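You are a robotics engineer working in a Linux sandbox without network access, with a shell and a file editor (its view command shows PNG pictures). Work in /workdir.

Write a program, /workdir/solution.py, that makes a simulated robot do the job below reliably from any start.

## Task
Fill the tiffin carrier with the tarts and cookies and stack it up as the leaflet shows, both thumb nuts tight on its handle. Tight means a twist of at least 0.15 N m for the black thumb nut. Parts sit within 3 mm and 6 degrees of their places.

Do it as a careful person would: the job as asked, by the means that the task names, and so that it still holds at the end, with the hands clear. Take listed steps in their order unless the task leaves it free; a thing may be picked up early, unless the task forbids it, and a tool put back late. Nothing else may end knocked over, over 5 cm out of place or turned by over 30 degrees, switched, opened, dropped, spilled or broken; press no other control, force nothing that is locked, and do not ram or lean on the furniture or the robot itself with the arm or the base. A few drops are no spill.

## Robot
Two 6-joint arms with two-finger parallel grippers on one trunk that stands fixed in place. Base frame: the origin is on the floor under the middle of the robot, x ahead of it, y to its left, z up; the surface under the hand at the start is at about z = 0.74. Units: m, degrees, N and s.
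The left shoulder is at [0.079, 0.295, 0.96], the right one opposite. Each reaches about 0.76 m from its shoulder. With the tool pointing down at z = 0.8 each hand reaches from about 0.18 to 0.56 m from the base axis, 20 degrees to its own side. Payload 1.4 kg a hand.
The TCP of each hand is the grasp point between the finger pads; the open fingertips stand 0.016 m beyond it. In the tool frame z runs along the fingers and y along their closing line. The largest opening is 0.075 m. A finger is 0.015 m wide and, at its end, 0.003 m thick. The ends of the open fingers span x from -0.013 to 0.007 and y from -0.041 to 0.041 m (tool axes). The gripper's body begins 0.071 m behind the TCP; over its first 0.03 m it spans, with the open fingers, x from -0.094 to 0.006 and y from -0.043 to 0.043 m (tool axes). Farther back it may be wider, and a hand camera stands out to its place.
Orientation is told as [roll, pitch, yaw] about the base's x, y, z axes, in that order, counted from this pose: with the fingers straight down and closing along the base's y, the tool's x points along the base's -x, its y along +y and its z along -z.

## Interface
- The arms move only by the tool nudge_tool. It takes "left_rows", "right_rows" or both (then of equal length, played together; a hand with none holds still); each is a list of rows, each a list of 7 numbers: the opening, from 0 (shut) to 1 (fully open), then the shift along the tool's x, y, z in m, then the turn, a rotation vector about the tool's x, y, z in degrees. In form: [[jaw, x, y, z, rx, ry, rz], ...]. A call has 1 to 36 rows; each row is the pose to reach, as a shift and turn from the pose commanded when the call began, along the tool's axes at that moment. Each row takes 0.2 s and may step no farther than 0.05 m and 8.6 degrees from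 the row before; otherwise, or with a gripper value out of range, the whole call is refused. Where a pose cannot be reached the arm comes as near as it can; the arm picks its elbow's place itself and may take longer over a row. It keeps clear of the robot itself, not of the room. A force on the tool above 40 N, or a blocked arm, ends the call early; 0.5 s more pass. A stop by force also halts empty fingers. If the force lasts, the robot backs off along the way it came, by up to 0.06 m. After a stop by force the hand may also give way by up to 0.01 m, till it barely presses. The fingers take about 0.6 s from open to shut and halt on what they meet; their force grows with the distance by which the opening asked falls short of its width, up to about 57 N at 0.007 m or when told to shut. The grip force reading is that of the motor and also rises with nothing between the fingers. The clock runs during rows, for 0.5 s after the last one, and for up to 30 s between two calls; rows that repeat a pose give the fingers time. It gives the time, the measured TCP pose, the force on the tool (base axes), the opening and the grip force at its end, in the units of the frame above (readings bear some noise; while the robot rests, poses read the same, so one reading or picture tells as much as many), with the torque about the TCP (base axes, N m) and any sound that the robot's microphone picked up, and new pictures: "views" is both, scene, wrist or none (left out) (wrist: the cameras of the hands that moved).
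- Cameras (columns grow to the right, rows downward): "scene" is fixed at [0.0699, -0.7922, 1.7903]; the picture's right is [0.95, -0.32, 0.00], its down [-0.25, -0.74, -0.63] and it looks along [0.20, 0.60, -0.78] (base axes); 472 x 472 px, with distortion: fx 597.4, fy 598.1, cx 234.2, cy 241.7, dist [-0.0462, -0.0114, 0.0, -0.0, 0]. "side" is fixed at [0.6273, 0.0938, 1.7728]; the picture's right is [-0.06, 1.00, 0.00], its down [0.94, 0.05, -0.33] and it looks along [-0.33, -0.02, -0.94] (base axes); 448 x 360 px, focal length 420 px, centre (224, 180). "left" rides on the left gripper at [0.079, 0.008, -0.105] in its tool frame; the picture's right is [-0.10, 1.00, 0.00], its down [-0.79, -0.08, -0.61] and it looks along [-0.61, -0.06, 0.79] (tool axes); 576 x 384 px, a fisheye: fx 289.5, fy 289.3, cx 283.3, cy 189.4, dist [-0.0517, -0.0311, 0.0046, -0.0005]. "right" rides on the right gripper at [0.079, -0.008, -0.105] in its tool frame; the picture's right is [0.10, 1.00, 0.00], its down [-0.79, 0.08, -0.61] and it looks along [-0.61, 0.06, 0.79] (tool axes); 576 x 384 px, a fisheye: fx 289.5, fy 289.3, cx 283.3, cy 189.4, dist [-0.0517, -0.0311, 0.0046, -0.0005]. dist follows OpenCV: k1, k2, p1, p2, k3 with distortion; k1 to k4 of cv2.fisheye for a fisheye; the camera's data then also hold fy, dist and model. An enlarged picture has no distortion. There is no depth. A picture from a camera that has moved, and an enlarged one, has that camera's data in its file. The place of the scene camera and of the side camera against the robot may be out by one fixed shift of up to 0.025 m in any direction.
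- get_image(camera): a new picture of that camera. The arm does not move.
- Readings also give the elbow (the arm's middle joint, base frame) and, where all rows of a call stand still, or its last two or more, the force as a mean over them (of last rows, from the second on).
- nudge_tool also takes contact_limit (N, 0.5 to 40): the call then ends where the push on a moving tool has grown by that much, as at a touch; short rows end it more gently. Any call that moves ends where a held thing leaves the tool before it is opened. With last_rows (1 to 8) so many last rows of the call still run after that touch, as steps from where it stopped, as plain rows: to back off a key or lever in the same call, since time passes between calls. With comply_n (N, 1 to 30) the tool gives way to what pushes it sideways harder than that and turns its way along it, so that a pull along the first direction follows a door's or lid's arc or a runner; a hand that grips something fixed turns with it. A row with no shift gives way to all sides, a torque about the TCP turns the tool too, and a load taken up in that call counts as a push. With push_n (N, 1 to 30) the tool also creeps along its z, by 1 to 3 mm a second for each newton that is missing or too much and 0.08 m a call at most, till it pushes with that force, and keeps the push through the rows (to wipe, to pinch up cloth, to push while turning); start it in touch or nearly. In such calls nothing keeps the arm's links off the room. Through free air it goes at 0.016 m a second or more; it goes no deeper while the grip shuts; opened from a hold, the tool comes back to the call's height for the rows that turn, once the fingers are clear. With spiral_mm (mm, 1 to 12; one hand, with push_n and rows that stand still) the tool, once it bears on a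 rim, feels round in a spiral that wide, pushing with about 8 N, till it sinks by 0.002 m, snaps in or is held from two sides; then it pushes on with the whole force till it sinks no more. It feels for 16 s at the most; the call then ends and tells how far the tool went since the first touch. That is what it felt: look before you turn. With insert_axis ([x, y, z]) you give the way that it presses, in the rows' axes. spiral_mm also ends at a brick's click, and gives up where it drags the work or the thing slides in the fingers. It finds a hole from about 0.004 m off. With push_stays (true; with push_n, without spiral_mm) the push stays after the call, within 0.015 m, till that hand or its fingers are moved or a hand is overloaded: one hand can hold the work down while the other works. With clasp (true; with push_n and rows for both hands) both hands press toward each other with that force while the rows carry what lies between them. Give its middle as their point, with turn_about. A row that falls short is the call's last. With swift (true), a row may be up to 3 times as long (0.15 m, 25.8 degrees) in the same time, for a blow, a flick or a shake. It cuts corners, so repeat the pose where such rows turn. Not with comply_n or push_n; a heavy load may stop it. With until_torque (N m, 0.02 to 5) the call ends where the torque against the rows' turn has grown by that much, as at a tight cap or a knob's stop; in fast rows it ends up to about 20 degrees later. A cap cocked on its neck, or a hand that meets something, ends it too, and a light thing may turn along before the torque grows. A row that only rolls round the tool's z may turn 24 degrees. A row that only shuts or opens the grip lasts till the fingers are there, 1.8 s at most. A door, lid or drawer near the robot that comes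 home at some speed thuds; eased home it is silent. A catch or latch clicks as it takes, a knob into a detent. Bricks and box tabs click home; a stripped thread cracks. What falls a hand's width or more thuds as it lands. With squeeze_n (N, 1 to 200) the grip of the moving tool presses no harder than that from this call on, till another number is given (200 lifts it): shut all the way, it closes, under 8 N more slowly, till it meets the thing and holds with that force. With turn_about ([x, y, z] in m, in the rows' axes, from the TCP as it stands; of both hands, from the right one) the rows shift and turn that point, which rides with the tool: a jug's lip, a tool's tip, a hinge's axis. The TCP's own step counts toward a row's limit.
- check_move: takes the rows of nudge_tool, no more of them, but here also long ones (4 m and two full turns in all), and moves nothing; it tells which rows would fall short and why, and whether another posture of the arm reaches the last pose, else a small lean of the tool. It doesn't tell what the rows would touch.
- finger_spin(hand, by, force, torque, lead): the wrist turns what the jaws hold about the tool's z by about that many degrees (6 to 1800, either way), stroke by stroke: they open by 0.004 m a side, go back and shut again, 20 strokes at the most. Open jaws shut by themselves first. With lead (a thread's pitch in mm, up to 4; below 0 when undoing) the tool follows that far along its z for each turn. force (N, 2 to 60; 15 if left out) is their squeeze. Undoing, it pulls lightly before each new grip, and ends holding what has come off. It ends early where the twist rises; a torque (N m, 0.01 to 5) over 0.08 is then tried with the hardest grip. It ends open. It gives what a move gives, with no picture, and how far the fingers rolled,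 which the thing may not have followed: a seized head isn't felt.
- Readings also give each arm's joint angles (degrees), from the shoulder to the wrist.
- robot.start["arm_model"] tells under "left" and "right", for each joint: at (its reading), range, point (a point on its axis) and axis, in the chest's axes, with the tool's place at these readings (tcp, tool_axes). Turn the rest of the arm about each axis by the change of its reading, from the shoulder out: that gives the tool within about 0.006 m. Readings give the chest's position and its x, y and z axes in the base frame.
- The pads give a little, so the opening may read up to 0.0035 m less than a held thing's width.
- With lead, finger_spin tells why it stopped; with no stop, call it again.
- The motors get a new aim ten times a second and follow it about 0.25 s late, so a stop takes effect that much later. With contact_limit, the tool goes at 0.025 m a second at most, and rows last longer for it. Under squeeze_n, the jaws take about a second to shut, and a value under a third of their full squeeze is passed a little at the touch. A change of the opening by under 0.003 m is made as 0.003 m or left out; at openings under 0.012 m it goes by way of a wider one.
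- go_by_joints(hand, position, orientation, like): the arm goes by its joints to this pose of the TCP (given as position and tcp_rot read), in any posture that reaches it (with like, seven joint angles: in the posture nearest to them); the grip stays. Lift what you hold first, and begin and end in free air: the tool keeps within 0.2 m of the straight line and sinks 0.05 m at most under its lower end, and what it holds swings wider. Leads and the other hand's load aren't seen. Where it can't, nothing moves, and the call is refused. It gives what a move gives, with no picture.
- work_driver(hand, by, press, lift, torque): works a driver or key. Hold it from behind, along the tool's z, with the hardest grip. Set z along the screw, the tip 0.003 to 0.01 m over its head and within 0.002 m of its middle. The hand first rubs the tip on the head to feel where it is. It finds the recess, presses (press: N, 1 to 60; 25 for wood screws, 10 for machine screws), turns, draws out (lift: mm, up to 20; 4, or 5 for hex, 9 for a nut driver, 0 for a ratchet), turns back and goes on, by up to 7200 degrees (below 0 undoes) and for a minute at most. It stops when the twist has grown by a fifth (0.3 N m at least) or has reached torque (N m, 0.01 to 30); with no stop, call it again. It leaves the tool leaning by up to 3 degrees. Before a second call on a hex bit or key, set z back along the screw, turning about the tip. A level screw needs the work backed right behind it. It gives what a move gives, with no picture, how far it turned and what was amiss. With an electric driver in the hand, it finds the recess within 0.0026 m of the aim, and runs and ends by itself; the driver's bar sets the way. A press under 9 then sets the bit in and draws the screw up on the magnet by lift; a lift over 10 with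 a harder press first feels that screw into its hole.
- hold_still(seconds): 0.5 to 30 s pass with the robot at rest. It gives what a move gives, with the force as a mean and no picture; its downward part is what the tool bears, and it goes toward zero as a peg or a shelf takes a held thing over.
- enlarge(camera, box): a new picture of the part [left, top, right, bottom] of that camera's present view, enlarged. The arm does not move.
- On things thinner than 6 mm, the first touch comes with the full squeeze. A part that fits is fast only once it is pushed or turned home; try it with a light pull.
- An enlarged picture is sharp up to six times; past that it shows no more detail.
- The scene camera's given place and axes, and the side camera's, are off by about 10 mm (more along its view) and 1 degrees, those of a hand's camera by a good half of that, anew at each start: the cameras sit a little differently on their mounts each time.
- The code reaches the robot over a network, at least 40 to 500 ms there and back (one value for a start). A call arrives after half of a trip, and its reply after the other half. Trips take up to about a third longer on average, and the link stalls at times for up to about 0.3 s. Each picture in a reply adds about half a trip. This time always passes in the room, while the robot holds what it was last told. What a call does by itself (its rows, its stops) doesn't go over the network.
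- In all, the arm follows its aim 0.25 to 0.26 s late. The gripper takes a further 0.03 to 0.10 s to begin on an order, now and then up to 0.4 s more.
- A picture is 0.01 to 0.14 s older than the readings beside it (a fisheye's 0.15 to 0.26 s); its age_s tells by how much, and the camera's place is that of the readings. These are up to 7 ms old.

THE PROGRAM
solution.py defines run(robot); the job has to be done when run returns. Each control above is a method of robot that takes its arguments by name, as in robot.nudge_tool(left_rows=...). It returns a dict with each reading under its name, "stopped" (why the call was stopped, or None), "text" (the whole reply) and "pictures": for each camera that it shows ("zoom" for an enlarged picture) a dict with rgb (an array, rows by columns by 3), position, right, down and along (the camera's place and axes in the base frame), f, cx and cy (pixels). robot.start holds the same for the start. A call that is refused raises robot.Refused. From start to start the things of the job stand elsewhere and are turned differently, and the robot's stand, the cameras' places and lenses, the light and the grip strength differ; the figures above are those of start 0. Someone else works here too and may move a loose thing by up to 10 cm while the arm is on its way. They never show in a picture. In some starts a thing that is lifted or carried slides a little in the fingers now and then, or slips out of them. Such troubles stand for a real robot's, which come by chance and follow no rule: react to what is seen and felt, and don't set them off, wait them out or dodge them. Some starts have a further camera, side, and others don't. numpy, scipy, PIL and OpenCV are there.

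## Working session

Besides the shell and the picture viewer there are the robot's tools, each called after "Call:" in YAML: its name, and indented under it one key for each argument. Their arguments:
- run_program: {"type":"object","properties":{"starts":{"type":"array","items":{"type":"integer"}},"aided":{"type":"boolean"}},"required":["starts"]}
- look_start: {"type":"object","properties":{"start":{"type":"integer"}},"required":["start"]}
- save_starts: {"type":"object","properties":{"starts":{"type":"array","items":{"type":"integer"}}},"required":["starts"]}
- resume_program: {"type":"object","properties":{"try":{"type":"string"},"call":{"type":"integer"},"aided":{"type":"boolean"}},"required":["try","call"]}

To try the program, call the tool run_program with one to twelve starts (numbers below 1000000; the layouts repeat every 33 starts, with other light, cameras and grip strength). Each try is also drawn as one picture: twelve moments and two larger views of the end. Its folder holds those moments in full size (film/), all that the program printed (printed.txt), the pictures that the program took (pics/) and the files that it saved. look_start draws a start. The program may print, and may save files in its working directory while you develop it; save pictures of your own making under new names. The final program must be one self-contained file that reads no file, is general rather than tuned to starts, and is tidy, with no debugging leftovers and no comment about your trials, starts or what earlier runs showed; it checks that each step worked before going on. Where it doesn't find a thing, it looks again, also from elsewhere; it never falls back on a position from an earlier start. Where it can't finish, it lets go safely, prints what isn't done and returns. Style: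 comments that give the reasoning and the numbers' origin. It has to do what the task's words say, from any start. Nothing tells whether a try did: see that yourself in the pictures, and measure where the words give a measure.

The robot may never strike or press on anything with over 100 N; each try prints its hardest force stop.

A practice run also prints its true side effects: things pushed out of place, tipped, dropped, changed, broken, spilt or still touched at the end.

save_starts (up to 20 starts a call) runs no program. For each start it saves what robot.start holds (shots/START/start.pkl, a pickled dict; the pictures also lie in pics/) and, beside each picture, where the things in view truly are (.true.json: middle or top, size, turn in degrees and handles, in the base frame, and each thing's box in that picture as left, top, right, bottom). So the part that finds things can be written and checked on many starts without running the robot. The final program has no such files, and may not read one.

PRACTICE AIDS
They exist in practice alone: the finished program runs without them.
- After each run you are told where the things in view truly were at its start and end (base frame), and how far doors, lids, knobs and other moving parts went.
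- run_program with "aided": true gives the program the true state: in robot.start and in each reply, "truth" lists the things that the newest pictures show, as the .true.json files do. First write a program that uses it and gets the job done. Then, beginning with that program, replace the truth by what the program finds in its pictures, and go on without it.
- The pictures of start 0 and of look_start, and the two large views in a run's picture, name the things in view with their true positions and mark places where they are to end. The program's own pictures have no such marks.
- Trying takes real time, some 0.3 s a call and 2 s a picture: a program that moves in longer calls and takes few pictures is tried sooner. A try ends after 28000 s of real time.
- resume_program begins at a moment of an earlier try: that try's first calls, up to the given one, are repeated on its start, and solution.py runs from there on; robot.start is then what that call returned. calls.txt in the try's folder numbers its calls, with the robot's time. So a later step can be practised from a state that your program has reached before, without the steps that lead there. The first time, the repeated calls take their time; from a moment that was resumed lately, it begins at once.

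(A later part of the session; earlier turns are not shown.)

```bash
cd /workdir && cat src/c_view.py src/h_plan.py src/l_run.py; cat dev/hook1.py; cat dev/x15.py
```

```text
# ---------------------------------------------------------------------------------------------
# Pictures, and fitting shapes to their edges.
# ---------------------------------------------------------------------------------------------
def reported_camera(picture):
    T = shift(*picture["position"])
    axes = np.array([picture["right"], picture["down"], picture["along"]], float).T
    T[:3, :3] = Rotation.from_matrix(axes).as_matrix()
    return T


def past_beam(eye, points):
    """Which points the robot's beam leaves in sight."""
    way, x, z = eye - points, points[..., 0], points[..., 2]
    return np.all([(eye[2] < level) | (z > level) | (way[..., 0] * (level - z) > way[..., 2] * (BEAM_FACE - x))
                   for level in BEAM_LEVELS], 0)


class View:
    """A picture of a hand's camera (plain fisheye or enlarged) with the camera's pose T."""

    def __init__(self, picture, T):
        self.rgb, self.T = np.asarray(picture["rgb"]), T
        self.f = np.array([picture["f"], picture.get("fy", picture["f"])])
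        self.centre = np.array([picture["cx"], picture["cy"]]) - 0.5  # pixel middles at whole numbers
        self.dist = picture["dist"] if picture.get("model") == "fisheye" else None
        self.size = np.array(self.rgb.shape[1::-1])
        # On a log scale an edge is as strong in shade as in light.
        self.log = np.log(self.rgb.astype(np.float32) + 14)
        self.blocked = np.zeros(self.rgb.shape[:2], np.uint8)
        self.edge_maps = {}

    @property
    def eye(self):
        return self.T[:3, 3]

    def bend(self, angle):
        t, k = np.minimum(angle, 1.35) ** 2, self.dist
        return 1 + t * (k[0] + t * (k[1] + t * (k[2] + t * k[3])))

    def project(self, points):
        v = (np.asarray(points) - self.eye) @ self.T[:3, :3]
        if self.dist is None:
            return v[..., :2] / np.maximum(v[..., 2:], 1e-4) * self.f + self.centre
        out = np.hypot(v[..., :1], v[..., 1:2]) + 1e-12
        angle = np.arctan2(out, v[..., 2:])
        return v[..., :2] / out * angle * self.bend(angle) * self.f + self.centre

    def rays(self, pixels):
        x = (np.asarray(pixels, float) - self.centre) / self.f
        if self.dist is None:
            v = unit(np.concatenate([x, np.ones_like(x[..., :1])], -1))
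        else:
            angle = out = norm(x)[..., None] + 1e-12
            for _ in range(15):
                angle = out / self.bend(angle)
            v = np.concatenate([x / out * np.sin(angle), np.cos(angle)], -1)
        return v @ self.T[:3, :3].T

    def on_level(self, pixels, z):
        way = self.rays(pixels)
        return self.eye + way * (z - self.eye[2]) / np.minimum(way[..., 2:], -1e-3)

    def shows(self, points, margin=3):
        """Which points are inside the picture and not behind the hand or the robot's beam."""
        u, way = self.project(points), self.eye - points
        ok = ((u > margin) & (u < self.size - 1 - margin)).all(-1)
        ok &= way @ self.T[:3, 2] < -0.5 * norm(way)  # the lens's rim is smeared
        ok &= past_beam(self.eye, points)
        u = np.where(ok[..., None], u, 0).astype(int)
        return ok & (self.blocked[u[..., 1], u[..., 0]] == 0)

    def block(self, corners, grow=2):
        """Mark a convex thing as hiding what is behind it."""
        t = np.linspace(0, 0.5, 3)[:, None, None, None]
        P = (corners[:, None] * t + corners[None] * (1 - t)).reshape(-1, 3)
        outline = cv2.convexHull(np.clip(self.project(P), -4000, 4000).astype(np.int32))
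        cv2.fillConvexPoly(self.blocked, outline, 1)
        cv2.polylines(self.blocked, [outline], True, 1, 2 * grow + 1)

    def sample(self, image, pixels):
        u = np.asarray(pixels, np.float32).reshape(len(pixels), -1, 2)
        out = cv2.remap(image, u[..., 0], u[..., 1], cv2.INTER_LINEAR, borderMode=cv2.BORDER_REPLICATE)
        return out.reshape(pixels.shape[:-1] + image.shape[2:])

    def pixel_motion(self, points):
        """How each point's pixel moves per metre along x, y and z: N x 2 x 3."""
        u = self.project(points)
        return np.stack([(self.project(points + d) - u) / 1e-5 for d in np.eye(3) * 1e-5], -1)

    def edge_map(self, blur):
        """For 8 directions across an edge, how clearly (0 to 255) each pixel lies on such an edge."""
        blur = round(max(1.0, blur) * 2) / 2
        if blur not in self.edge_maps:
            smooth = cv2.GaussianBlur(self.log, (0, 0), blur)
            gx, gy = (cv2.Sobel(smooth, -1, *d) * (blur * 2.5 / 8) for d in ((1, 0), (0, 1)))
            xx, xy, yy = (gx * gx).sum(2), (gx * gy).sum(2), (gy * gy).sum(2)
            maps = []
            for a in np.arange(8) * np.pi / 8:
                c, s = math.cos(a), math.sin(a)
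                across = np.maximum(xx * c * c + 2 * xy * c * s + yy * s * s, 0)
                along = np.maximum(xx + yy - across, 0)
                step = np.maximum(np.sqrt(across) - np.sqrt(along), 0)
                maps.append((255 * step / (step + 0.12) + 0.5).astype(np.uint8))
            self.edge_maps[blur] = np.array(maps)
        return self.edge_maps[blur]

    def find_edges(self, pixels, normals, reach):
        """From each pixel, the distance along its normal to the likeliest edge, and how clear that is."""
        step = np.maximum(reach / 10, 0.5)[:, None]
        k = np.arange(-12, 13)
        tangents = normals[:, ::-1] * [1, -1]
        line_ = pixels[:, None] + (k * step)[..., None] * normals[:, None]
        profile = np.mean([self.sample(self.log, line_ + o * tangents[:, None]) for o in (-2, -1, 0, 1, 2)], 0)
        rise = norm(profile[:, 2:] - profile[:, :-2])
        inner = rise[:, 1:-1]
        clear = inner / (inner + 0.08) * ((inner > rise[:, :-2]) & (inner >= rise[:, 2:]))
        best = (clear * np.exp(-2 * (k[2:-2] * step / reach[:, None]) ** 2)).argmax(1)
        rows = np.arange(len(pixels))
        a, b, c = rise[rows, best], rise[rows, best + 1], rise[rows, best + 2]
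        between = np.clip(0.5 * (a - c) / np.minimum(a - 2 * b + c, -1e-6), -0.5, 0.5)
        return (k[2:-2][best] + between) * step[:, 0], np.clip(clear[rows, best] * 1.5 - 0.3, 0, 1)


class Thing:
    def __init__(self, name, kind, T, shape=None):
        self.name, self.kind, self.T = name, kind, T
        self.shape = shape or SHAPES[kind]
        self.doubt = 0.0  # how unlike its name it looked from afar
        self.small = kind in ("pastry", "nut")
        self.examined = not self.small and kind != "tier" and lean(T) < 4  # whether its name and the way it lies are sure

    def at(self, T):
        return Thing(self.name, self.kind, T, self.shape)

    @property
    def middle(self):
        return apply(self.T, self.shape.middle)

    def balls(self):
        return moved_balls(self.T, self.shape.balls)

    def corners(self, grow=0.0):
        return apply(self.T, grid(*zip(self.shape.low - grow, self.shape.high + grow)))

    def outline(self, view, others=(), spacing=3.0):
        """The edge points that the view shows, with their directions, in the thing's own frame."""
        eye = apply(inv(self.T), view.eye)
        X, along = self.shape.edges(eye)
        world = apply(self.T, X)
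        keep = np.flatnonzero(view.shows(world))
        if len(keep):
            walked = np.cumsum(np.r_[0, np.minimum(norm(np.diff(view.project(world[keep]), axis=0)), spacing)])
            keep = keep[np.unique(walked // (spacing * 0.999), return_index=True)[1]]
            keep = keep[~self.shape.hides(X[keep], eye)]
        for other in others:
            keep = keep[~other.shape.hides(apply(inv(other.T), world[keep]), apply(inv(other.T), view.eye))]
        return X[keep], along[keep]

    def outlines(self, views, others=()):
        found = [(view, self.outline(view, others)) for view in views]
        return [(view, outline) for view, outline in found if len(outline[0]) >= 4]


def project_outline(view, T, outline, pivot):
    """Pixels, normals, pixels per metre, and the pixels' motion (N x 2 x 6) as the thing moves about pivot."""
    X = apply(T, outline[0])
    motion = view.pixel_motion(X)
    tangents = unit(np.einsum("nij,nj->ni", motion, outline[1] @ T[:3, :3].T))
    normals = tangents[:, ::-1] * [-1, 1]
    turning = np.cross((X - pivot)[:, None], motion) * math.radians(1)
    scale = norm(np.einsum("nij,ni->nj", motion, normals))
    return view.project(X), normals, scale, np.concatenate([motion, turning], -1)


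def edge_equations(view, T, outline, pivot, reach):
    """Weighted equations A d = b that pull an outline onto the edges within reach, and each point's support."""
    pixels, normals, scale, motion = project_outline(view, T, outline, pivot)
    reach_px = np.maximum(reach * scale, 1.5)
    offset, clear = view.find_edges(pixels, normals, reach_px)
    noise = 0.5 + 0.25 * MM * scale  # half a pixel, and a quarter mm for the shapes' sizes
    weight = np.sqrt(clear / (1 + (offset / (0.4 * reach_px)) ** 2)) / noise
    support = clear * np.exp(-0.5 * (offset / noise) ** 2)
    return np.einsum("ni,nij->nj", normals, motion) * weight[:, None], offset * weight, support


def search(T, outlines, pivot, steps, blur, keep=3):
    """Of the candidate moves (rows of six) about pivot, the few that put the outlines best on edges, with their scores."""
    total, count = np.zeros(len(steps), np.float32), 0
    for view, outline in outlines:
        few = slice(None, None, 1 + len(outline[0]) // 260)
        pixels, normals, scale, motion = project_outline(view, T, (outline[0][few], outline[1][few]), pivot)
        maps = view.edge_map(blur * np.median(scale))
        direction = np.round(np.arctan2(normals[:, 1], normals[:, 0]) * 8 / np.pi).astype(int) % 8
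        for i in range(0, len(steps), 1000):
            u = (steps[i:i + 1000] @ motion.reshape(-1, 6).T).reshape(-1, len(pixels), 2) + pixels + 0.5
            u = np.clip(u, 0, view.size - 1).astype(np.int32)
            total[i:i + 1000] += maps[direction, u[..., 1], u[..., 0]].sum(1) / 255
        count += len(pixels)
    best = []
    size = np.r_[1, 1, 1, [math.radians(0.05)] * 3]  # a degree moves a point 50 mm out by 0.9 mm
    while len(best) < keep and total.max() > 0:
        best.append((steps[total.argmax()], total.max() / count))
        total[norm((steps - best[-1][0]) * size) < 4 * blur] = 0
    return best


def moved(T, pivot, d):
    """T after the move d about the point pivot."""
    return shift(*(pivot + d[:3])) @ turn(*d[3:]) @ shift(*-pivot) @ T


def refine(T, outlines, prior, spread, middle, reaches):
    """Pull a pose onto the edges; prior and spread say where it is expected and how surely."""
    support = np.zeros(1)
    for reach in reaches:
        pivot = apply(T, middle)
        parts = [edge_equations(view, T, outline, pivot, reach * MM) for view, outline in outlines]
        A, b, support = (np.concatenate(p) for p in zip(*parts))
        back = gap(T @ shift(*middle), prior @ shift(*middle))
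        # Neighbouring points err alike, so four of them count as one.
        d = np.linalg.solve(A.T @ A / 4 + np.diag(1 / spread ** 2), A.T @ b / 4 + back / spread ** 2)
        T = moved(T, pivot, d)
    return T, float(support.mean())


def fit(thing, views, spread, others=(), steps=None, blur=0.7 * MM):
    """The thing's pose in these views and the share (0 to 1) of its outline that edges bear out.

    spread holds the expected errors of thing.T (three shifts, three turns); steps are the moves to try first.
    """
    spread, middle = np.array(spread, float), thing.shape.middle
    seen = thing.outlines(views, others)
    if sum(len(o[0]) for _, o in seen) < 16:
        return thing.T, 0.0
    starts = [np.zeros(6)] + ([] if steps is None else [d for d, _ in search(thing.T, seen, thing.middle, steps, blur)])
    tries = [refine(moved(thing.T, thing.middle, d), seen, thing.T, spread, middle, (2, 1.4, 1)) for d in starts]
    T = max(tries, key=lambda t: t[1])[0]
    seen = thing.at(T).outlines(views, others)
    if not seen:
        return thing.T, 0.0
    return refine(T, seen, thing.T, spread, middle, (1.4, 1, 0.7, 0.7))


def steps_around(view, point, across, deep, step, yaw=0.0, yaw_step=1.5):
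    """Candidate moves: fine across the line of sight, coarse along it, and turns about the vertical."""
    sight = unit(point - view.eye)
    right = unit(np.cross(sight, view.T[:3, 1]))
    g = grid(span(across, step), span(across, step), span(deep, 3 * step), span(yaw, yaw_step))
    return np.c_[g[:, :3] @ np.array([right, np.cross(sight, right), sight]), np.zeros((len(g), 2)), g[:, 3]]


# ---------------------------------------------------------------------------------------------
# Choosing the arm, the grasp and, where one move will not do, a place on the table in between.
# ---------------------------------------------------------------------------------------------
HOVER, CLOSE = 45 * MM, 14 * MM  # the heights over a grasp from which the part is looked at
MIDDLE = np.array([0.41, 0.0])  # here both hands reach well from many sides
# A small part let go at up to 24 degrees falls upright. One that stood on its head is laid on its side first.
LEANS = {0: 0, 12: 0.7, 24: 3, 82: 25, 88: 26, 94: 28, 100: 34}
# The places of the pastries: in the middle of each of a tier's four compartments, 31.5 mm from its axis.
COMPARTMENTS = [shift(a * 22.3 * MM, b * 22.3 * MM, TIER_FLOOR) for a in SIDES for b in SIDES]


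class Move:
    """An arm takes a part that stands at the pose start and sets it at end."""

    def __init__(self, cost=np.inf, arm=None, grasp=None, start=None, end=None):
        self.cost, self.arm, self.grasp, self.start, self.end = cost, arm, grasp, start, end


class Planner(Room):
    def on_carrier(self, thing, T):
        """Whether T is a small part's place in a tier or on a rod."""
        return thing.small and norm((pos(T) - pos(self.carrier.T))[:2]) < ROD_X + 5 * MM

    def opening_for(self, thing, grasp):
        return grasp.parting if self.on_carrier(thing, thing.T) else grasp.opening

    def takes(self, thing, T):
        """All the ways to take the thing at pose T, the cheapest first."""
        starts, moves, inside = T @ SYMMETRIES[thing.kind], [], self.on_carrier(thing, T)
        balls = self.balls(thing)
        balls = near_balls(balls, pos(T)) if thing.small else balls
        for arm in self.arms:
            for grasp in GRASPS[thing.kind]:
                poses, opening = starts @ grasp.T, self.opening_for(thing.at(T), grasp)
                cost, i = best_pose(arm, poses, opening, balls, HOVER, grasp.cost + (slant_cost(poses) if inside else 0))
                if i is not None:
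                    moves.append(Move(cost, arm, grasp, starts[i]))
        return sorted(moves, key=lambda move: move.cost)

    def best_move(self, thing, takes, ends, rise, extra=0.0):
        """The cheapest move to one of the poses ends, to which the thing comes down from rise above."""
        balls, inside, best = near_balls(self.balls(thing), pos(ends[0]), 0.33), self.on_carrier(thing, ends[0]), Move()
< truncated lines 294-300 >
                best = Move(take.cost + cost, take.arm, take.grasp, take.start, ends[i])
        return best

    def free_places(self, thing, yaws, count):
        """Rows of cost and pose for places on the bare table with room for the thing, the nearest to the middle first."""
        free = self.bare & ~footprint([t for t in self.things(thing) if not self.in_carrier(t)], 0)
        room = cv2.distanceTransform(free.astype(np.uint8), cv2.DIST_L2, 5) * CELL
        spots, rows = GROUND[::4, ::4][room[::4, ::4] > 0.03], []
        for yaw, cost in yaws.items():
            balls = moved_balls(turn(z=yaw), thing.shape.balls[::3])
            spare = (room[cell_of(spots[:, None] + balls[:, :2])] - balls[:, 3]).min(1)
            costs = cost + (norm(spots - MIDDLE) / 0.08) ** 2 + (np.maximum(0.035 - spare, 0) / 0.015) ** 2
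            rows += [(c, flat([*xy, TABLE], yaw)) for c, xy in zip(costs[spare > 0.012], spots[spare > 0.012])]
        chosen = []
        for cost, T in sorted(rows, key=lambda row: row[0]):
            if len(chosen) < count and all(norm(gap(T, other) * [25, 25, 0, 0, 0, 0.04]) > 1 for _, other in chosen):
                chosen.append((cost, T))
        return chosen

    def move_aside(self, thing, takes, ends=None, rise=0.0):
        """The best move to the table, costed with the move from there to one of the poses ends, if these are given."""
        poses, extra, best = SYMMETRIES[thing.kind], 0.0, Move()
        if thing.small:
            leaning = [resting(thing.at(turn(y=s * a) @ shift(*-thing.shape.middle)), 0).T for a in LEANS for s in SIDES]
            poses, extra = np.concatenate([ROUND @ T for T in leaning]), np.repeat(list(LEANS.values()), 2 * len(ROUND))
        yaws = dict.fromkeys([0] if thing.small else range(0, 180, 30), 0.0)
        for cost, place in self.free_places(thing, yaws, 5 if thing.small else 8):
            move = self.best_move(thing, takes, place @ poses, HOVER, extra)
            if move.cost < best.cost:
                move.cost += 0.1 * cost
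                if ends is not None:
                    move.cost += self.best_move(thing, self.takes(thing, place), ends, rise).cost
                best = min(best, move, key=lambda m: m.cost)
        return best

    def viewpoints(self, point):
        """Arms and poses from which to look steeply down on a point: the best, then others from other sides."""
        # The point is to lie midway between the fingertips and the picture's far edge, 18 degrees off the fingers' way.
        sight = turn(y=-18)[:3, 2]
        poses = np.concatenate([shift(*point) @ ROUND @ tool([0, 0, 0], 0, tilt) @ shift(*-(CAMERA + distance * sight))
                                for distance in (0.17, 0.21, 0.25) for tilt in (-10, *TILTS)])
        balls, eyes = near_balls(self.balls(), point, 0.4), poses[:, :3, :3] @ CAMERA + poses[:, :3, 3] - point
        extra = 8 * (1 - unit(eyes)[:, 2]) + 10 * norm(eyes)
        while True:
            (_, i), arm = min(((best_pose(arm, poses, OPEN, balls, 0.0, extra, point), arm) for arm in self.arms), key=lambda o: o[0][0])
            if i is None:
                return
            yield arm, poses[i]
            extra[poses[:, :3, 1] @ poses[i, :3, 1] > 0.7] = np.inf


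# ---------------------------------------------------------------------------------------------
# The whole job, and getting over setbacks.
# ---------------------------------------------------------------------------------------------
SETBACKS = 7  # a step is given up after so many


class Job(Fastener):
    def open_steps(self):
        """The leaflet's steps that are still to do, each in words and as a piece of work toward it."""
        steps = [(self.carrier, "finding the parts", self.first_survey), (self.seated, "setting the base ready", self.seat_base)]
        for k, name in enumerate(LARGE):
            steps.append((name in self.stacked, "the %s" % (name + " tier" if name in TIERS else name), partial(self.stack, name)))
            if name in TIERS:
                steps.append((self.filled > k, "the four %s pastries" % PASTRIES[k], partial(self.fill, PASTRIES[k])))
        steps += [(len(self.nuts) == 2, "putting on the nuts", self.start_nut), (self.tight, "tightening the nuts", self.fasten)]
        return [(words, work) for done, words, work in steps if not done]

    def empty_hands(self):
        for arm in self.arms:
            if arm.load:
                arm.grip(0)  # time for the fingers to close if the part has gone
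                if not arm.holds():
                    self.falls[arm.load.name] = arm.load.middle[:2]
                    self.loose, arm.load = [t for t in self.loose if t is not arm.load], None
            if arm.opening == 0 and not arm.load:
                arm.grip(min(arm.width + 9 * MM, OPEN))
        for arm in self.arms:
            if arm.load:
                self.check_load(arm, arm.look(arm.load.corners(15 * MM)))
                move = self.move_aside(arm.load, [Move(0.0, arm, arm.grasp)])
                self.put_down(arm, move.end if move.arm else arm.origin)

    def recover(self, sway):
        """Set down what is held and find out how things stand, on the table and on the carrier."""
        self.empty_hands()
        if not self.carrier:
            return
        self.survey(sway)
        for name in LARGE[len(self.stacked):][:1]:
            # The part that is due and isn't on the table may have slid down the rods.
            if self.filled >= min(len(self.stacked), 3) and all(t.name != name for t in self.loose):
                self.check_stacked(self.go_to_see(raised(self.carrier.T, LEVELS[name] + 0.01)), name)
        if self.stacked and self.stacked[-1] in TIERS:
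            self.review()
        if "handle" in self.stacked:
            for owner in self.arms:
                self.nuts.setdefault(owner, ROD_TOP - 8 * MM)
                if not self.look_at_nut(self.go_to_see(self.nut_of(owner).T), owner):
                    del self.nuts[owner]

    def go_to_see(self, T):
        for arm, pose in self.viewpoints(pos(T)):
            self.go(arm, pose, OPEN)
            return arm
        raise Failed("no hand can get a view of the carrier")

    def do(self, troubles):
        """Work through the steps; troubles are the errors that count as a setback."""
        setbacks, sound = {}, True
        while self.open_steps():
            words, work = self.open_steps()[0]
            try:
                if sound:
                    work()
                else:
                    self.recover(sway=setbacks.get(words, 1) % 3 - 1)
                sound = True
            except troubles as trouble:
                print("Setback with %s: %s." % (words, trouble))
                setbacks[words], sound = setbacks.get(words, 0) + 1, False
                if setbacks[words] > SETBACKS:
                    return

    def withdraw(self, troubles):
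        for action in [self.empty_hands] * 3 + [partial(self.park, arm) for arm in self.arms]:
            try:
                action()
            except troubles as trouble:
                print("Setback in withdrawing: %s." % trouble)


def run(robot):
    job = Job(robot)
    troubles = Failed, robot.Refused, ValueError, IndexError  # the last two come of pictures that show nothing to go by
    job.do(troubles)
    job.withdraw(troubles)
    undone = [words for words, _ in job.open_steps()]
    print("Not done: %s." % ", ".join(undone) if undone else "The carrier is filled and stacked, and both nuts are tight.")
# ---- development only: logging and checkpoints ----
import os, glob, builtins
VERBOSE = False
RESUME = None
LOG = open('log.txt', 'w')
def log(*a): builtins.print(*a, file=LOG); LOG.flush()
_print = builtins.print
def print(*a, **k): log(*a)
def f1(x): return ' '.join('%.1f' % v for v in np.ravel(x))
CUR = {}
def make(robot):
    if RESUME:
        J, n, start = pickle.load(open(RESUME, 'rb')); spy = Spy(robot, start, n)
        for a in J.arms: a.robot = spy; a.take(robot.start)
    else:
        J = Job(Spy(robot))
    CUR['J'] = J; return J
def checkpoint(J):
    spy = J.arms[0].robot; keep = [(a.robot, a.reply) for a in J.arms]
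    for a in J.arms: a.robot = None; a.reply = None
    try: open('ck_%04d.pkl' % spy.n, 'wb').write(dumps((J, spy.n, spy.start)))
    finally:
        for a, (r, q) in zip(J.arms, keep): a.robot = r; a.reply = q
import io, sys, types
_mod = types.ModuleType('sol'); sys.modules['sol'] = _mod
for _k, _c in list(globals().items()):
    if isinstance(_c, type) and _c.__module__ == Thing.__module__ and _k != 'Thing': _c.__module__ = 'sol'; setattr(_mod, _k, _c)
Thing.__module__ = 'sol'; _mod.Thing = Thing
dumps = pickle.dumps
def N(): return CUR['J'].arms[0].robot.n
_fit = fit
def fit(thing, views, spread, others=(), steps=None, blur=0.7 * MM):
    T, s = _fit(thing, views, spread, others, steps, blur); CUR['fit'] = T, s; return T, s
_refit = refit
def refit(thing, view, spread, steps, others=(), least=SEEN):
    T0 = thing.T; ok = _refit(thing, view, spread, steps, others, least); T, s = CUR['fit']
    log('   %d fit %s %.2f d %s%s' % (N(), thing.name, s, f1(d6(T0, T)), '' if ok else '  FAILED'))
    tr = CUR['J'].arms[0].robot.last.get('truth'); C = CUR['J'].carrier
    if tr and thing.kind == 'pastry':
        tr = tr['things'] if isinstance(tr, dict) else tr
        base = [t for t in tr if 'base' in t['name']]; m = apply(T, [0, 0, .0107])
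        if base: CUR['base'] = np.array(base[0]['centre']) - [0, 0, .063]
        if 'base' in CUR and norm(m[:2] - pos(C.T)[:2]) < .07:
            e = min(((m - pos(C.T)) - (np.array(t['centre']) - CUR['base']) for t in tr), key=norm); w = unit(m - view.eye)
            log('        vs truth %s along %.1f' % (f1(e * 1000), e @ w * 1000))
    view.drawn = getattr(view, 'drawn', []) + [thing.at(T)]
    overlay(view, view.drawn[-3:], '%04d' % N())
    return ok
_examine = examine
def examine(thing, view, others=()):
    t0 = time.time(); r = _examine(thing, view, others); overlay(view, [r[0]], '%04d' % N())
    d = dict(view.__dict__, arm=types.SimpleNamespace(table_tint=view.arm.table_tint), edge_maps={}, log=None, drawn=[])
    open('e_%04d_%d.pkl' % (N(), len(glob.glob('e_%04d*' % N()))), 'wb').write(dumps((thing, d, others, r)))
    log('   %d examine %s doubt %.2f -> %s lean %.0f score %.2f lead %.2f d %s (%.1fs)' % (N(), thing.name, thing.doubt, r[0].name, lean(r[0].T), r[1], r[2], f1((r[0].middle - thing.middle) * 1000), time.time() - t0)); return r
_examine_large = examine_large
def examine_large(thing, view, others=()):
    r = _examine_large(thing, view, others); overlay(view, [r[0]], '%04d' % N())
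    log('   %d examine %s lean %.0f score %.2f lead %.2f d %s' % (N(), thing.name, lean(r[0].T), r[1], r[2], f1(d6(thing.T, r[0].T)))); return r
def wrap_method(cls, name, before=None, after=None):
    f = getattr(cls, name)
    def g(s, *a, **k):
        if before: before(s, *a, **k)
        t0 = time.time(); r = f(s, *a, **k); CUR['dt'] = time.time() - t0
        if after: after(s, r, *a, **k)
        return r
    setattr(cls, name, g)
_follow = Arm.follow
def follow(a, path, *p, **k):
    r = _follow(a, path, *p, **k); d = d6(path[-1] @ shift(*TIP), a.T @ shift(*TIP))
    CALLS.write('      follow %s off %s\n' % ('shake' if k.get('shake') else '', f1(d))); return r
Arm.follow = follow
def yt(T): return 'yaw %.0f tilt %.0f' % (heading(np.cross(T[:3, 1], UP)), math.degrees(math.atan2(T[:3, 2] @ unit(np.cross(T[:3, 1], UP)), -T[2, 2])))
wrap_method(Handler, 'pick', lambda s, t, m: log(' %d pick %s at %s lean %.0f %s cost %.1f %s -> %s' % (N(), t.name, f1(pos(t.T) * 1000), lean(t.T), m.arm.side, m.cost, yt(m.start @ m.grasp.T), m.end is not None and '%s lean %.0f %s' % (f1(pos(m.end) * 1000), lean(m.end), yt(m.end @ m.grasp.T)))))
wrap_method(Arm, 'grip', None, lambda a, r, o, *p, **k: log('   %d grip %.1f -> %.1f F %.1f' % (N(), o * 1000, a.width * 1000, a.reply[a.side + '_grip_force'])))
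wrap_method(Handler, 'refit_load', None, lambda s, r, a, v, *p, **k: log('      in hand', f1(d6(inv(a.grasp.T), a.held))))
wrap_method(Stacker, 'misses', None, lambda s, r, t, p: log('      misses', f1(r * 1000)))
def inside_truth(J):
    tr = J.arms[0].robot.last.get('truth')
    if not tr: return ''
    tr = tr['things'] if isinstance(tr, dict) else tr
    base = [t for t in tr if 'base' in t['name']]
    if not base: return 'no base of %d' % len(tr)
    B = inv(flat(base[0]['centre'], base[0]['yaw'])); P = [apply(B, t['centre']) * 1000 for t in tr if 'tart' in t['name'] or 'cookie' in t['name']]
    return 'TRUE base %s %s offs %s' % (base[0]['centre'][:2], base[0]['yaw'], f1([norm(abs(p[:2]) - 22.3) for p in P if norm(p[:2]) < 55]))
wrap_method(Fastener, 'look_at_nut', None, lambda s, r, a, o: log('      nut %s %.2f carrier %s %s' % (o.side, s.nuts[o] * 1000, f1(p6(s.carrier.T)), inside_truth(s))))
wrap_method(Stacker, 'look_at_work', None, lambda s, r, a: a.load.kind != 'pastry' and log('      ', inside_truth(s)))
wrap_method(Job, 'stroke_poses', None, lambda s, r, a, m: CUR.__setitem__('stroke', '%s %s .. %s' % (a.side, yt(r[0]), yt(r[-1]))))
wrap_method(Job, 'straddle', None, lambda s, r, a, *m: log('    stroke', CUR['stroke']))
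_tw = Job.twist
def twist(arm): r = _tw(arm); log('      twist %s %.3f w %.1f %s F %s' % (arm.side, r, arm.width * 1000, yt(arm.T), f1(arm.reply[arm.side + '_ft_force']))); return r
Job.twist = staticmethod(twist)
wrap_method(Room, 'take_stock', None, lambda s, r, f: log(' stock', f1(p6(s.carrier.T)[[0, 1, 5]]), '; '.join('%s %s %.2f' % (t.name, f1(pos(t.T) * 1000), t.doubt) for t in s.loose)))
wrap_method(Handler, 'let_go', lambda s, a: a.load.kind == 'pastry' and s.in_carrier(a.load) and log('      SET %s %s %s' % (a.load.name, f1(pos(inv(s.carrier.T) @ a.load.T) * 1000), yt(a.T))))
wrap_method(Job, 'put_in', None, lambda s, r, *a: s.filling and log('      AFTER', f1(pos(s.filling[-1]) * 1000)))
for _n in ('put_in', 'stack', 'review', 'start_nut', 'run_down', 'seat_base', 'first_survey', 'recover', 'tighten'):
    wrap_method(Job, _n, (lambda n: lambda s, *a, **k: (checkpoint(s) if n != 'first_survey' else 0, log('=====', n, [x for x in a if isinstance(x, str)], N())))(_n))
wrap_method(Job, 'review', None, lambda s, r, *a: log('   filling', ' | '.join(f1(pos(T) * 1000) for T in s.filling), ' off:', ' | '.join(f1(pos(inv(s.carrier.T) @ t.T) * 1000) for t in s.loose if s.in_carrier(t))))
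def print(*a, **k):
    log(*a)
    if str(a[0]).startswith(('Setback', 'Not done', 'The carrier')): _print(N(), *a)
def run(robot):
    job, troubles = make(robot), (Failed, robot.Refused, ValueError, IndexError)
    if globals().get('BEFORE'): BEFORE(job)
    job.do(troubles)
    job.withdraw(troubles)
    undone = [words for words, _ in job.open_steps()]
    print("Not done: %s." % ", ".join(undone) if undone else "The carrier is filled and stacked, and both nuts are tight.")
```

```bash
cd /workdir && sed -n '/===== stack/,$p' runs/049_start141/log.txt | head -60 | cut -c1-150; cat dev/x15.py; cat dev/hook0.py | head -50; cat dev/v.py; sed -n 1,200p src/b_shapes.py | grep -n "class \|def " 
```

```text
===== stack ['green'] 85
 85 pick green at 290.1 457.6 740.0 lean 0 left cost 1.9 yaw -5 tilt -0 -> 375.4 85.0 750.8 lean 0 yaw -1 tilt 0
   88 examine green lean 0 score 0.76 lead 0.20 d -0.1 1.4 1.3 0.2 0.1 -0.1
 88 pick green at 290.0 459.0 741.3 lean 0 left cost 1.7 yaw -5 tilt -0 -> 375.4 85.0 750.8 lean 0 yaw -1 tilt 0
   90 fit green 0.75 d -0.3 0.4 0.0 0.2 0.1 0.1
   92 fit green 0.74 d 0.2 -0.3 -0.2 0.1 0.0 -0.2
   95 grip 0.0 -> 2.3 F 60.1
   97 fit green 0.74 d -0.0 0.1 -0.0 0.0 -0.2 0.2
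      in hand -1.0 0.1 -0.1 0.1 -0.3 0.0
   101 fit base 0.53 d -0.7 0.2 1.6 0.4 -0.3 0.5
   101 fit green 0.76 d -0.2 0.0 0.1 -0.0 0.1 -0.1
      in hand -0.8 0.1 -0.3 0.1 -0.2 0.1
       
   105 fit base 0.48 d -1.9 -1.9 1.4 -0.3 -0.1 -0.3
   105 fit green 0.76 d -0.0 -0.0 0.0 -0.0 0.1 -0.0
      in hand -0.8 0.1 -0.3 0.1 -0.1 0.1
       
      misses 0.1 -1.4 2.0 0.1 -2.2 0.5
   108 fit base 0.50 d -0.0 0.7 2.1 0.0 -0.1 -0.6
   108 fit green 0.76 d 0.0 0.0 -0.0 -0.0 -0.0 0.0
      in hand -0.8 0.1 -0.3 0.1 -0.2 0.1
       
      misses 0.1 1.1 0.0 0.1 -1.0 0.9
   111 fit base 0.52 d 0.0 -0.0 0.2 -0.1 -0.3 -0.2
   111 fit green 0.76 d -0.0 0.0 0.0 0.0 0.0 0.1
      in hand -0.8 0.1 -0.3 0.1 -0.1 0.0
       
      misses -0.9 -0.6 2.7 -0.9 -1.3 2.5
   113 fit base 0.52 d -0.6 -0.5 3.7 -0.4 0.1 0.2
   113 fit green 0.76 d 0.0 -0.0 0.0 -0.0 -0.0 -0.0
      in hand -0.8 0.1 -0.3 0.2 -0.1 0.1
       
      misses -0.2 -0.1 -7.7 -0.2 -0.4 -8.3
   117 fit base 0.53 d 0.2 -0.6 -0.9 -0.2 -0.1 0.2
   117 fit green 0.76 d 0.0 -0.1 -0.0 -0.2 0.0 -0.0
      in hand -0.8 0.1 -0.3 0.4 -0.1 0.1
       
      misses 0.1 -0.7 -8.9 0.1 -0.3 -8.3
  [118 nudge_tool] stopped in row 6 (left hand): the force on the tool changed by as much as was asked; the commanded pose now lies on the row's line,
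   119 fit base 0.51 d 0.7 0.9 -2.3 -0.2 -0.2 -0.3
   119 fit green 0.76 d 0.1 -0.0 0.1 -0.0 -0.4 0.0
      in hand -0.9 0.0 -0.4 0.4 -0.5 0.1
       
  [120 nudge_tool] stopped in row 5 (left hand): the force on the tool changed by as much as was asked; the commanded pose now lies on the row's line,
   121 fit base 0.49 d -1.2 -0.8 0.7 -0.2 -0.2 -0.1
   121 fit green 0.74 d -0.0 -0.0 -0.1 -0.1 0.0 -0.0
      in hand -0.9 0.0 -0.3 0.5 -0.5 0.1
       
  [122 nudge_tool] stopped in row 6 (left hand): the force on the tool changed by as much as was asked; the commanded pose now lies on the row's line,
   123 fit base 0.47 d 0.5 0.2 -0.2 -0.2 -0.3 -0.1
   123 fit green 0.74 d 0.0 -0.0 -0.0 -0.0 -0.0 0.0
      in hand -0.9 0.0 -0.3 0.5 -0.5 0.1
       
  [124 nudge_tool] stopped in row 6 (left hand): the force on the tool changed by as much as was asked; the commanded pose now lies on the row's line,
   126 fit base 0.48 d 0.8 0.7 -5.2 -0.1 -0.1 1.1
   126 fit green 0.74 d 0.0 0.0 0.0 -0.0 -0.1 -0.0
      in hand -0.9 0.0 -0.3 0.5 -0.6 0.1
       
  [127 nudge_tool] stopped in row 28 (left hand): the force on the tool passed its limit at 40 N (the readings are from after the stop); the commanded
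   128 grip 11.0 -> 11.3 F 0.1
for _n in ('put_in', 'stack', 'review', 'start_nut', 'run_down', 'seat_base', 'first_survey', 'recover', 'tighten'):
    wrap_method(Job, _n, (lambda n: lambda s, *a, **k: (checkpoint(s) if n != 'first_survey' else 0, log('=====', n, [x for x in a if isinstance(x, str)], N())))(_n))
wrap_method(Job, 'review', None, lambda s, r, *a: log('   filling', ' | '.join(f1(pos(T) * 1000) for T in s.filling), ' off:', ' | '.join(f1(pos(inv(s.carrier.T) @ t.T) * 1000) for t in s.loose if s.in_carrier(t))))
def print(*a, **k):
    log(*a)
    if str(a[0]).startswith(('Setback', 'Not done', 'The carrier')): _print(N(), *a)
def run(robot):
    job, troubles = make(robot), (Failed, robot.Refused, ValueError, IndexError)
    if globals().get('BEFORE'): BEFORE(job)
    job.do(troubles)
    job.withdraw(troubles)
    undone = [words for words, _ in job.open_steps()]
    print("Not done: %s." % ", ".join(undone) if undone else "The carrier is filled and stacked, and both nuts are tight.")
# ---- development only ----
import pickle, time
np.set_printoptions(suppress=True, linewidth=200, precision=2)
CALLS = open('calls.log', 'w') if 'STARTS' not in globals() and 'Fake' not in globals() and 'src' not in globals() else None
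class Spy:
    def __init__(s, robot, start=None, n=0):
        s.robot = robot; s.start = start or robot.start; s.Refused = robot.Refused; s.n = n
    def __getattr__(s, name):
        if name.startswith('__') or name == 'robot': raise AttributeError(name)
        def f(**kw):
            r = getattr(s.robot, name)(**kw); s.n += 1; s.last = r
            if name == 'nudge_tool':
                for q in ('left', 'right'):
                    if q + '_rows' in kw: CALLS.write('%d %s rows %d pos %s rot %s F %s w %.1f gf %.1f %s\n' % (s.n, q, len(kw[q + '_rows']), r[q + '_position'], r[q + '_tcp_rot'], r[q + '_ft_force'], r[q + '_grip_width'] * 1000, r[q + '_grip_force'], {k: v for k, v in kw.items() if 'rows' not in k} or '')); CALLS.flush()
            odd = [l for l in r['text'].split('\n') if l and not l.startswith(('t:', 'left_', 'right_', 'chest ', 'left joints allow', 'right joints allow', 'stops so far'))]
            if odd and name not in ('enlarge', 'get_image'): print('  [%d %s] %s' % (s.n, name, ' | '.join(odd)[:400]))
            return r
        return f
SHOTS = []
def overlay(view, things, name, others=True):
    im = view.rgb.copy()
    im[view.blocked > 0] = im[view.blocked > 0] * 0.7 + np.array([0, 0, 60])
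    for k, t in enumerate(things):
        X = apply(t.T, t.outline(view, [o for o in things if o is not t and others], spacing=4)[0])
        for a in view.project(X): cv2.circle(im, tuple(np.round(a * 16).astype(int)), 13, [(0, 255, 0), (255, 0, 255), (0, 255, 255)][k % 3], -1, cv2.LINE_AA, 4)
    cv2.putText(im, name, (4, 14), 0, 0.5, (255, 0, 0), 1, cv2.LINE_AA)
    cv2.imwrite('o_%s.jpg' % name, im[..., ::-1], [1, 92])
    return im
def d6(A, B):
    d = gap(A, B); return np.r_[d[:3] * 1000, d[3:]]
def p6(T): return np.r_[pos(T) * 1000, Rotation.from_matrix(T[:3, :3]).as_euler('xyz', degrees=True)]
def state(a, tag=''):
    r = a.reply; print(tag, 'n', a.robot.n, 'T', p6(a.T @ TOOL_DOWN), 'F', r[a.side + '_ft_force'], 'Tq', r[a.side + '_ft_torque'], 'w', a.width, r[a.side + '_grip_force'])
import sys, cv2, numpy as np
run=sys.argv[1]; ids=sys.argv[2].split(','); nc=int(sys.argv[3]) if len(sys.argv)>3 else 3; sc=float(sys.argv[4]) if len(sys.argv)>4 else 1
ims=[cv2.imread('/workdir/runs/%s/o_%04d.jpg'%(run,int(i))) for i in ids]
ims=[cv2.resize(i,None,fx=sc,fy=sc,interpolation=cv2.INTER_AREA) for i in ims]
h=max(i.shape[0] for i in ims); w=max(i.shape[1] for i in ims); nr=-(-len(ims)//nc)
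W=np.zeros((nr*h,nc*w,3),np.uint8)
for k,i in enumerate(ims): W[k//nc*h:k//nc*h+i.shape[0],k%nc*w:k%nc*w+i.shape[1]]=i
cv2.imwrite('/tmp/a.png',W); print(W.shape)
5:class Round:
8:    def __init__(self, outline, bore=0.0, marks=(), rims=True):
15:    def edges(self, eye):
30:    def holds(self, points, skin):
35:    def balls(self):
49:class Block:
50:    def __init__(self, x, y, z, drawn=(0, 1, 2)):
54:    def edges(self, eye):
61:    def holds(self, points, skin):
64:    def balls(self):
71:class Placed:
74:    def __init__(self, solid, T):
77:    def edges(self, eye):
80:    def holds(self, points, skin):
83:    def balls(self):
87:def moved_balls(T, balls):
91:def line(a, b):
98:class Shape:
99:    def __init__(self, *solids):
109:    def edges(self, eye):
113:    def hides(self, points, eye):
137:def at_rods(solid):
141:def eyes(z0, z1):
177:class Gripper:
182:    def at(cls, opening):
188:    def __init__(self, opening_mm):
```

```bash
cd /workdir && python dev/v.py 049_start141 111,113,117,121,125,129 3 1 ; ls runs/049_start141/ | head -40 | tr '\n' ' '
```

```text
calls.log calls.txt ck_0041.pkl ck_0085.pkl ck_0130.pkl ck_0175.pkl ck_0220.pkl ck_0259.pkl ck_0304.pkl ck_0332.pkl ck_0401.pkl ck_0448.pkl ck_0479.pkl ck_0531.pkl ck_0539.pkl ck_0579.pkl ck_0589.pkl ck_0630.pkl ck_0638.pkl ck_0664.pkl ck_0690.pkl ck_0735.pkl ck_0743.pkl ck_0769.pkl ck_0820.pkl ck_0828.pkl ck_0870.pkl ck_0900.pkl ck_0929.pkl ck_0982.pkl ck_0985.pkl ck_1019.pkl ck_1028.pkl ck_1059.pkl ck_1084.pkl ck_1127.pkl ck_1134.pkl ck_1201.pkl e_0308_0.pkl e_0309_0.pkl [ WARN:0@0.044] global loadsave.cpp:275 findDecoder imread_('/workdir/runs/049_start141/o_0125.jpg'): can't open/read file: check file path/integrity
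[ WARN:0@0.044] global loadsave.cpp:275 findDecoder imread_('/workdir/runs/049_start141/o_0129.jpg'): can't open/read file: check file path/integrity
Traceback (most recent call last):
  File "/workdir/dev/v.py", line 4, in <module>
    ims=[cv2.resize(i,None,fx=sc,fy=sc,interpolation=cv2.INTER_AREA) for i in ims]
         ~~~~~~~~~~^^^^^^^^^^^^^^^^^^^^^^^^^^^^^^^^^^^^^^^^^^^^^^^^^
cv2.error: OpenCV(4.12.0) /io/opencv/modules/imgproc/src/resize.cpp:4208: error: (-215:Assertion failed) !ssize.empty() in function 'resize'
```

```bash
cd /workdir && python dev/v.py 049_start141 101,111,117,126 2 1; sed -n 98,215p src/b_shapes.py
```

```text
(1152, 1152, 3)
class Shape:
    def __init__(self, *solids):
        self.solids = solids
        balls = [s.balls() for s in solids]
        self.bounds = [((b[:, 2] - b[:, 3]).min(), (b[:, 2] + b[:, 3]).max()) for b in balls]
        self.balls = np.concatenate(balls)
        self.low = (self.balls[:, :3] - self.balls[:, 3:]).min(0)
        self.high = (self.balls[:, :3] + self.balls[:, 3:]).max(0)
        self.middle = (self.low + self.high) / 2
        self.radius = (norm(self.balls[:, :3] - self.middle) + self.balls[:, 3]).max()

    def edges(self, eye):
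        found = [e for s in self.solids for e in s.edges(eye)]
        return np.concatenate([e[0] for e in found]), np.concatenate([e[1] for e in found])

    def hides(self, points, eye):
        """Which of the points the shape hides from the eye (all in the shape's frame)."""
        way = unit(eye - points)
        with np.errstate(divide="ignore", invalid="ignore"):
            t = (np.stack([self.low, self.high])[:, None] - points) / way
        first, last = np.maximum(t.min(0).max(1), 0.0), t.max(0).min(1)
        hidden = np.zeros(len(points), bool)
        near = np.flatnonzero(last > first)
        if len(near):
            # Short steps where the ray sets out, so that an edge is hidden by its own solid.
            steps = np.r_[0.7, 1.4, np.arange(2.5, (last - first)[near].max() / MM + 1, 1.6)] * MM
            P = points[near, None] + (first[near, None] + steps)[..., None] * way[near, None]
            for solid, (low, high) in zip(self.solids, self.bounds):
                ray, step = np.nonzero((P[..., 2] > low) & (P[..., 2] < high) & ~hidden[near, None])
                hidden[near[ray[solid.holds(P[ray, step], 0.12 * MM)]]] = True
        return hidden


ROD_X, ROD_TOP = 66 * MM, 126 * MM
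BASE_HEIGHT, TIER_HEIGHT, TIER_FLOOR = 8 * MM, 30 * MM, 4 * MM
BOARD_HEIGHT = 8 * MM
SIDES = (-1, 1)


def at_rods(solid):
    return [Placed(solid, shift(ROD_X * s)) for s in SIDES]


def eyes(z0, z1):
    return at_rods(Round([(9, z0), (9, z1)], bore=3.6))


SHAPES = {
    "base": Shape(Round([(56, 0), (56, 8)]),
                  *[Block((55 * s, 75 * s), (-10, 10), (0, 7), drawn=(0, 1)) for s in SIDES],
                  *at_rods(Round([(3, 7), (3, 124.6), (2, 126)], marks=[(3, 111.5)]))),
    "tier": Shape(Round([(56, 0), (56, 29.8)], bore=53, marks=[(56, 27), (53, 4)]),
                  Round([(54, 0), (54, 4)], rims=False),
                  Block((-53, 53), (-1.5, 1.5), (3, 13), drawn=(0,)),
                  Block((-1.5, 1.5), (-53, 53), (3, 13), drawn=(1,)), *eyes(21, 28.5)),
    "lid": Shape(Round([(56, 0), (56, 4)]), Round([(4, 3), (4, 15)], rims=False),
                 Round([(9.8, 14.4), (9.8, 24.5), (7, 28)]), *eyes(0, 7.5)),
    "handle": Shape(*[Block((26.5 * s, 58 * s), (-6.8, 6.8), (0, 3), drawn=(0,)) for s in SIDES],
                    *[Block((26.5 * s, 28.8 * s), (-6.8, 6.8), (0, 55.5), drawn=(1, 2)) for s in SIDES],
                    Placed(Round([(7.5, -26), (9, -10), (9, 10), (7.5, 26)], rims=False), shift(z=49.5 * MM) @ turn(y=90)),
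                    *eyes(0, 5.5)),
    "nut": Shape(Round([(8, 0), (8, 6.6)], marks=[(3.6, 0)]), Round([(11, 6.1), (11.9, 7), (11.9, 17.1), (11, 18.1)], bore=3.3)),
    "pastry": Shape(Round([(13, 0), (14.9, 13.6), (13.1, 18.1), (8.4, 20.1)])),
    # The label printer is no part of the job, but it stands among the pastries. Its label sticks out in front.
    "printer": Shape(Block((-54, 54), (-60, 60), (0, 72)), Block((-88, -54), (-33, 33), (68, 72), drawn=())),
}

# The outline of one finger as its camera sees it: x, distance from the pad's face, z (tool axes).
FINGER_CORNERS = np.array([[5.7, 0, 13.5], [-4.7, 0, 13.2], [-17.8, 0.1, -1.3], [-48, 2.2, -34.5],
                           [5.8, 2.7, 14.3], [5.8, 7.7, -12.9], [5.8, 18.9, -39.7]]) * MM
FINGER_EDGES = ((0, 1), (1, 2), (2, 3), (4, 5), (5, 6), (0, 4))
# The finger in slices: z, its front and its thickness there. Its back is at x = 6 throughout.
FINGER_SLICES = ((16.3, -6, 2.8), (-10.4, -30, 7.7), (-35, -53, 18.2), (-50, -94, 22), (-72, -95, 28))
TIP = np.array([0.0, 0.0, 16 * MM])  # the middle between the fingertips
CAMERA = np.array([0.079, 0.0, -0.105])
OPEN = 0.075
FAR = 0.02  # more room than this is as good as any


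class Gripper:
    """The hand at one opening, as convex pieces in the tool frame."""
    known = {}

    @classmethod
    def at(cls, opening):
        key = round(opening / MM)
        if key not in cls.known:
            cls.known[key] = cls(key)
        return cls.known[key]

    def __init__(self, opening_mm):
        half = opening_mm / 2
        pieces = [[(x, s * (half + y), z) for z, front, thick in pair for x in (front, 6) for y in (0, thick)]
                  for s in SIDES for pair in zip(FINGER_SLICES, FINGER_SLICES[1:])]
        pieces.append(grid((-95, 6), (-47, 47), (-105, -68)))  # the racks that drive the fingers
        ring = np.radians(np.arange(0, 360, 45))
        pieces.append([(-44 + 33 * math.cos(a), 33 * math.sin(a), z) for a in ring for z in (-100, -230)])  # motors
        self.seen = [np.array(p, float) * MM for p in pieces[:-1]]
        pieces.append(grid((-20, 80), (-14, 14), (-127, -112)))  # the camera's stick
        pieces.append([(87 + x, y, -119 + z) for x, z in ((19, 0), (0, 19), (-19, 0), (0, -19)) for y in (-22, 22)])
        self.corners = np.concatenate([np.array(p, float) * MM for p in pieces])
        faces = [np.unique(ConvexHull(np.array(p, float) * MM).equations.round(6), axis=0) for p in pieces]
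        self.faces = np.concatenate(faces).astype(np.float32)
        self.middle, self.half = (self.corners.max(0) + self.corners.min(0)) / 2, np.ptp(self.corners, axis=0) / 2
        self.first_face = np.cumsum([0] + [len(f) for f in faces[:-1]])

    def clearance(self, T, balls):
        """The least distance, up to FAR, of the hand at pose T from the balls; it errs on the small side."""
        P = (balls[:, :3] - T[:3, 3]) @ T[:3, :3]
        near = (abs(P - self.middle) < self.half + FAR + balls[:, 3:]).all(1)
        outside = P[near].astype(np.float32) @ self.faces[:, :3].T + self.faces[:, 3]
        return (np.maximum.reduceat(outside, self.first_face, axis=1).min(1) - balls[near, 3]).min(initial=FAR)

    def lowest(self, T):
        """How low the hand may come at T, allowing for its tilt being off by 1.7 degrees."""
        return (T[..., 2, :3] @ self.corners.T - 0.03 * norm(self.corners - TIP)).min(-1) + T[..., 2, 3]
```

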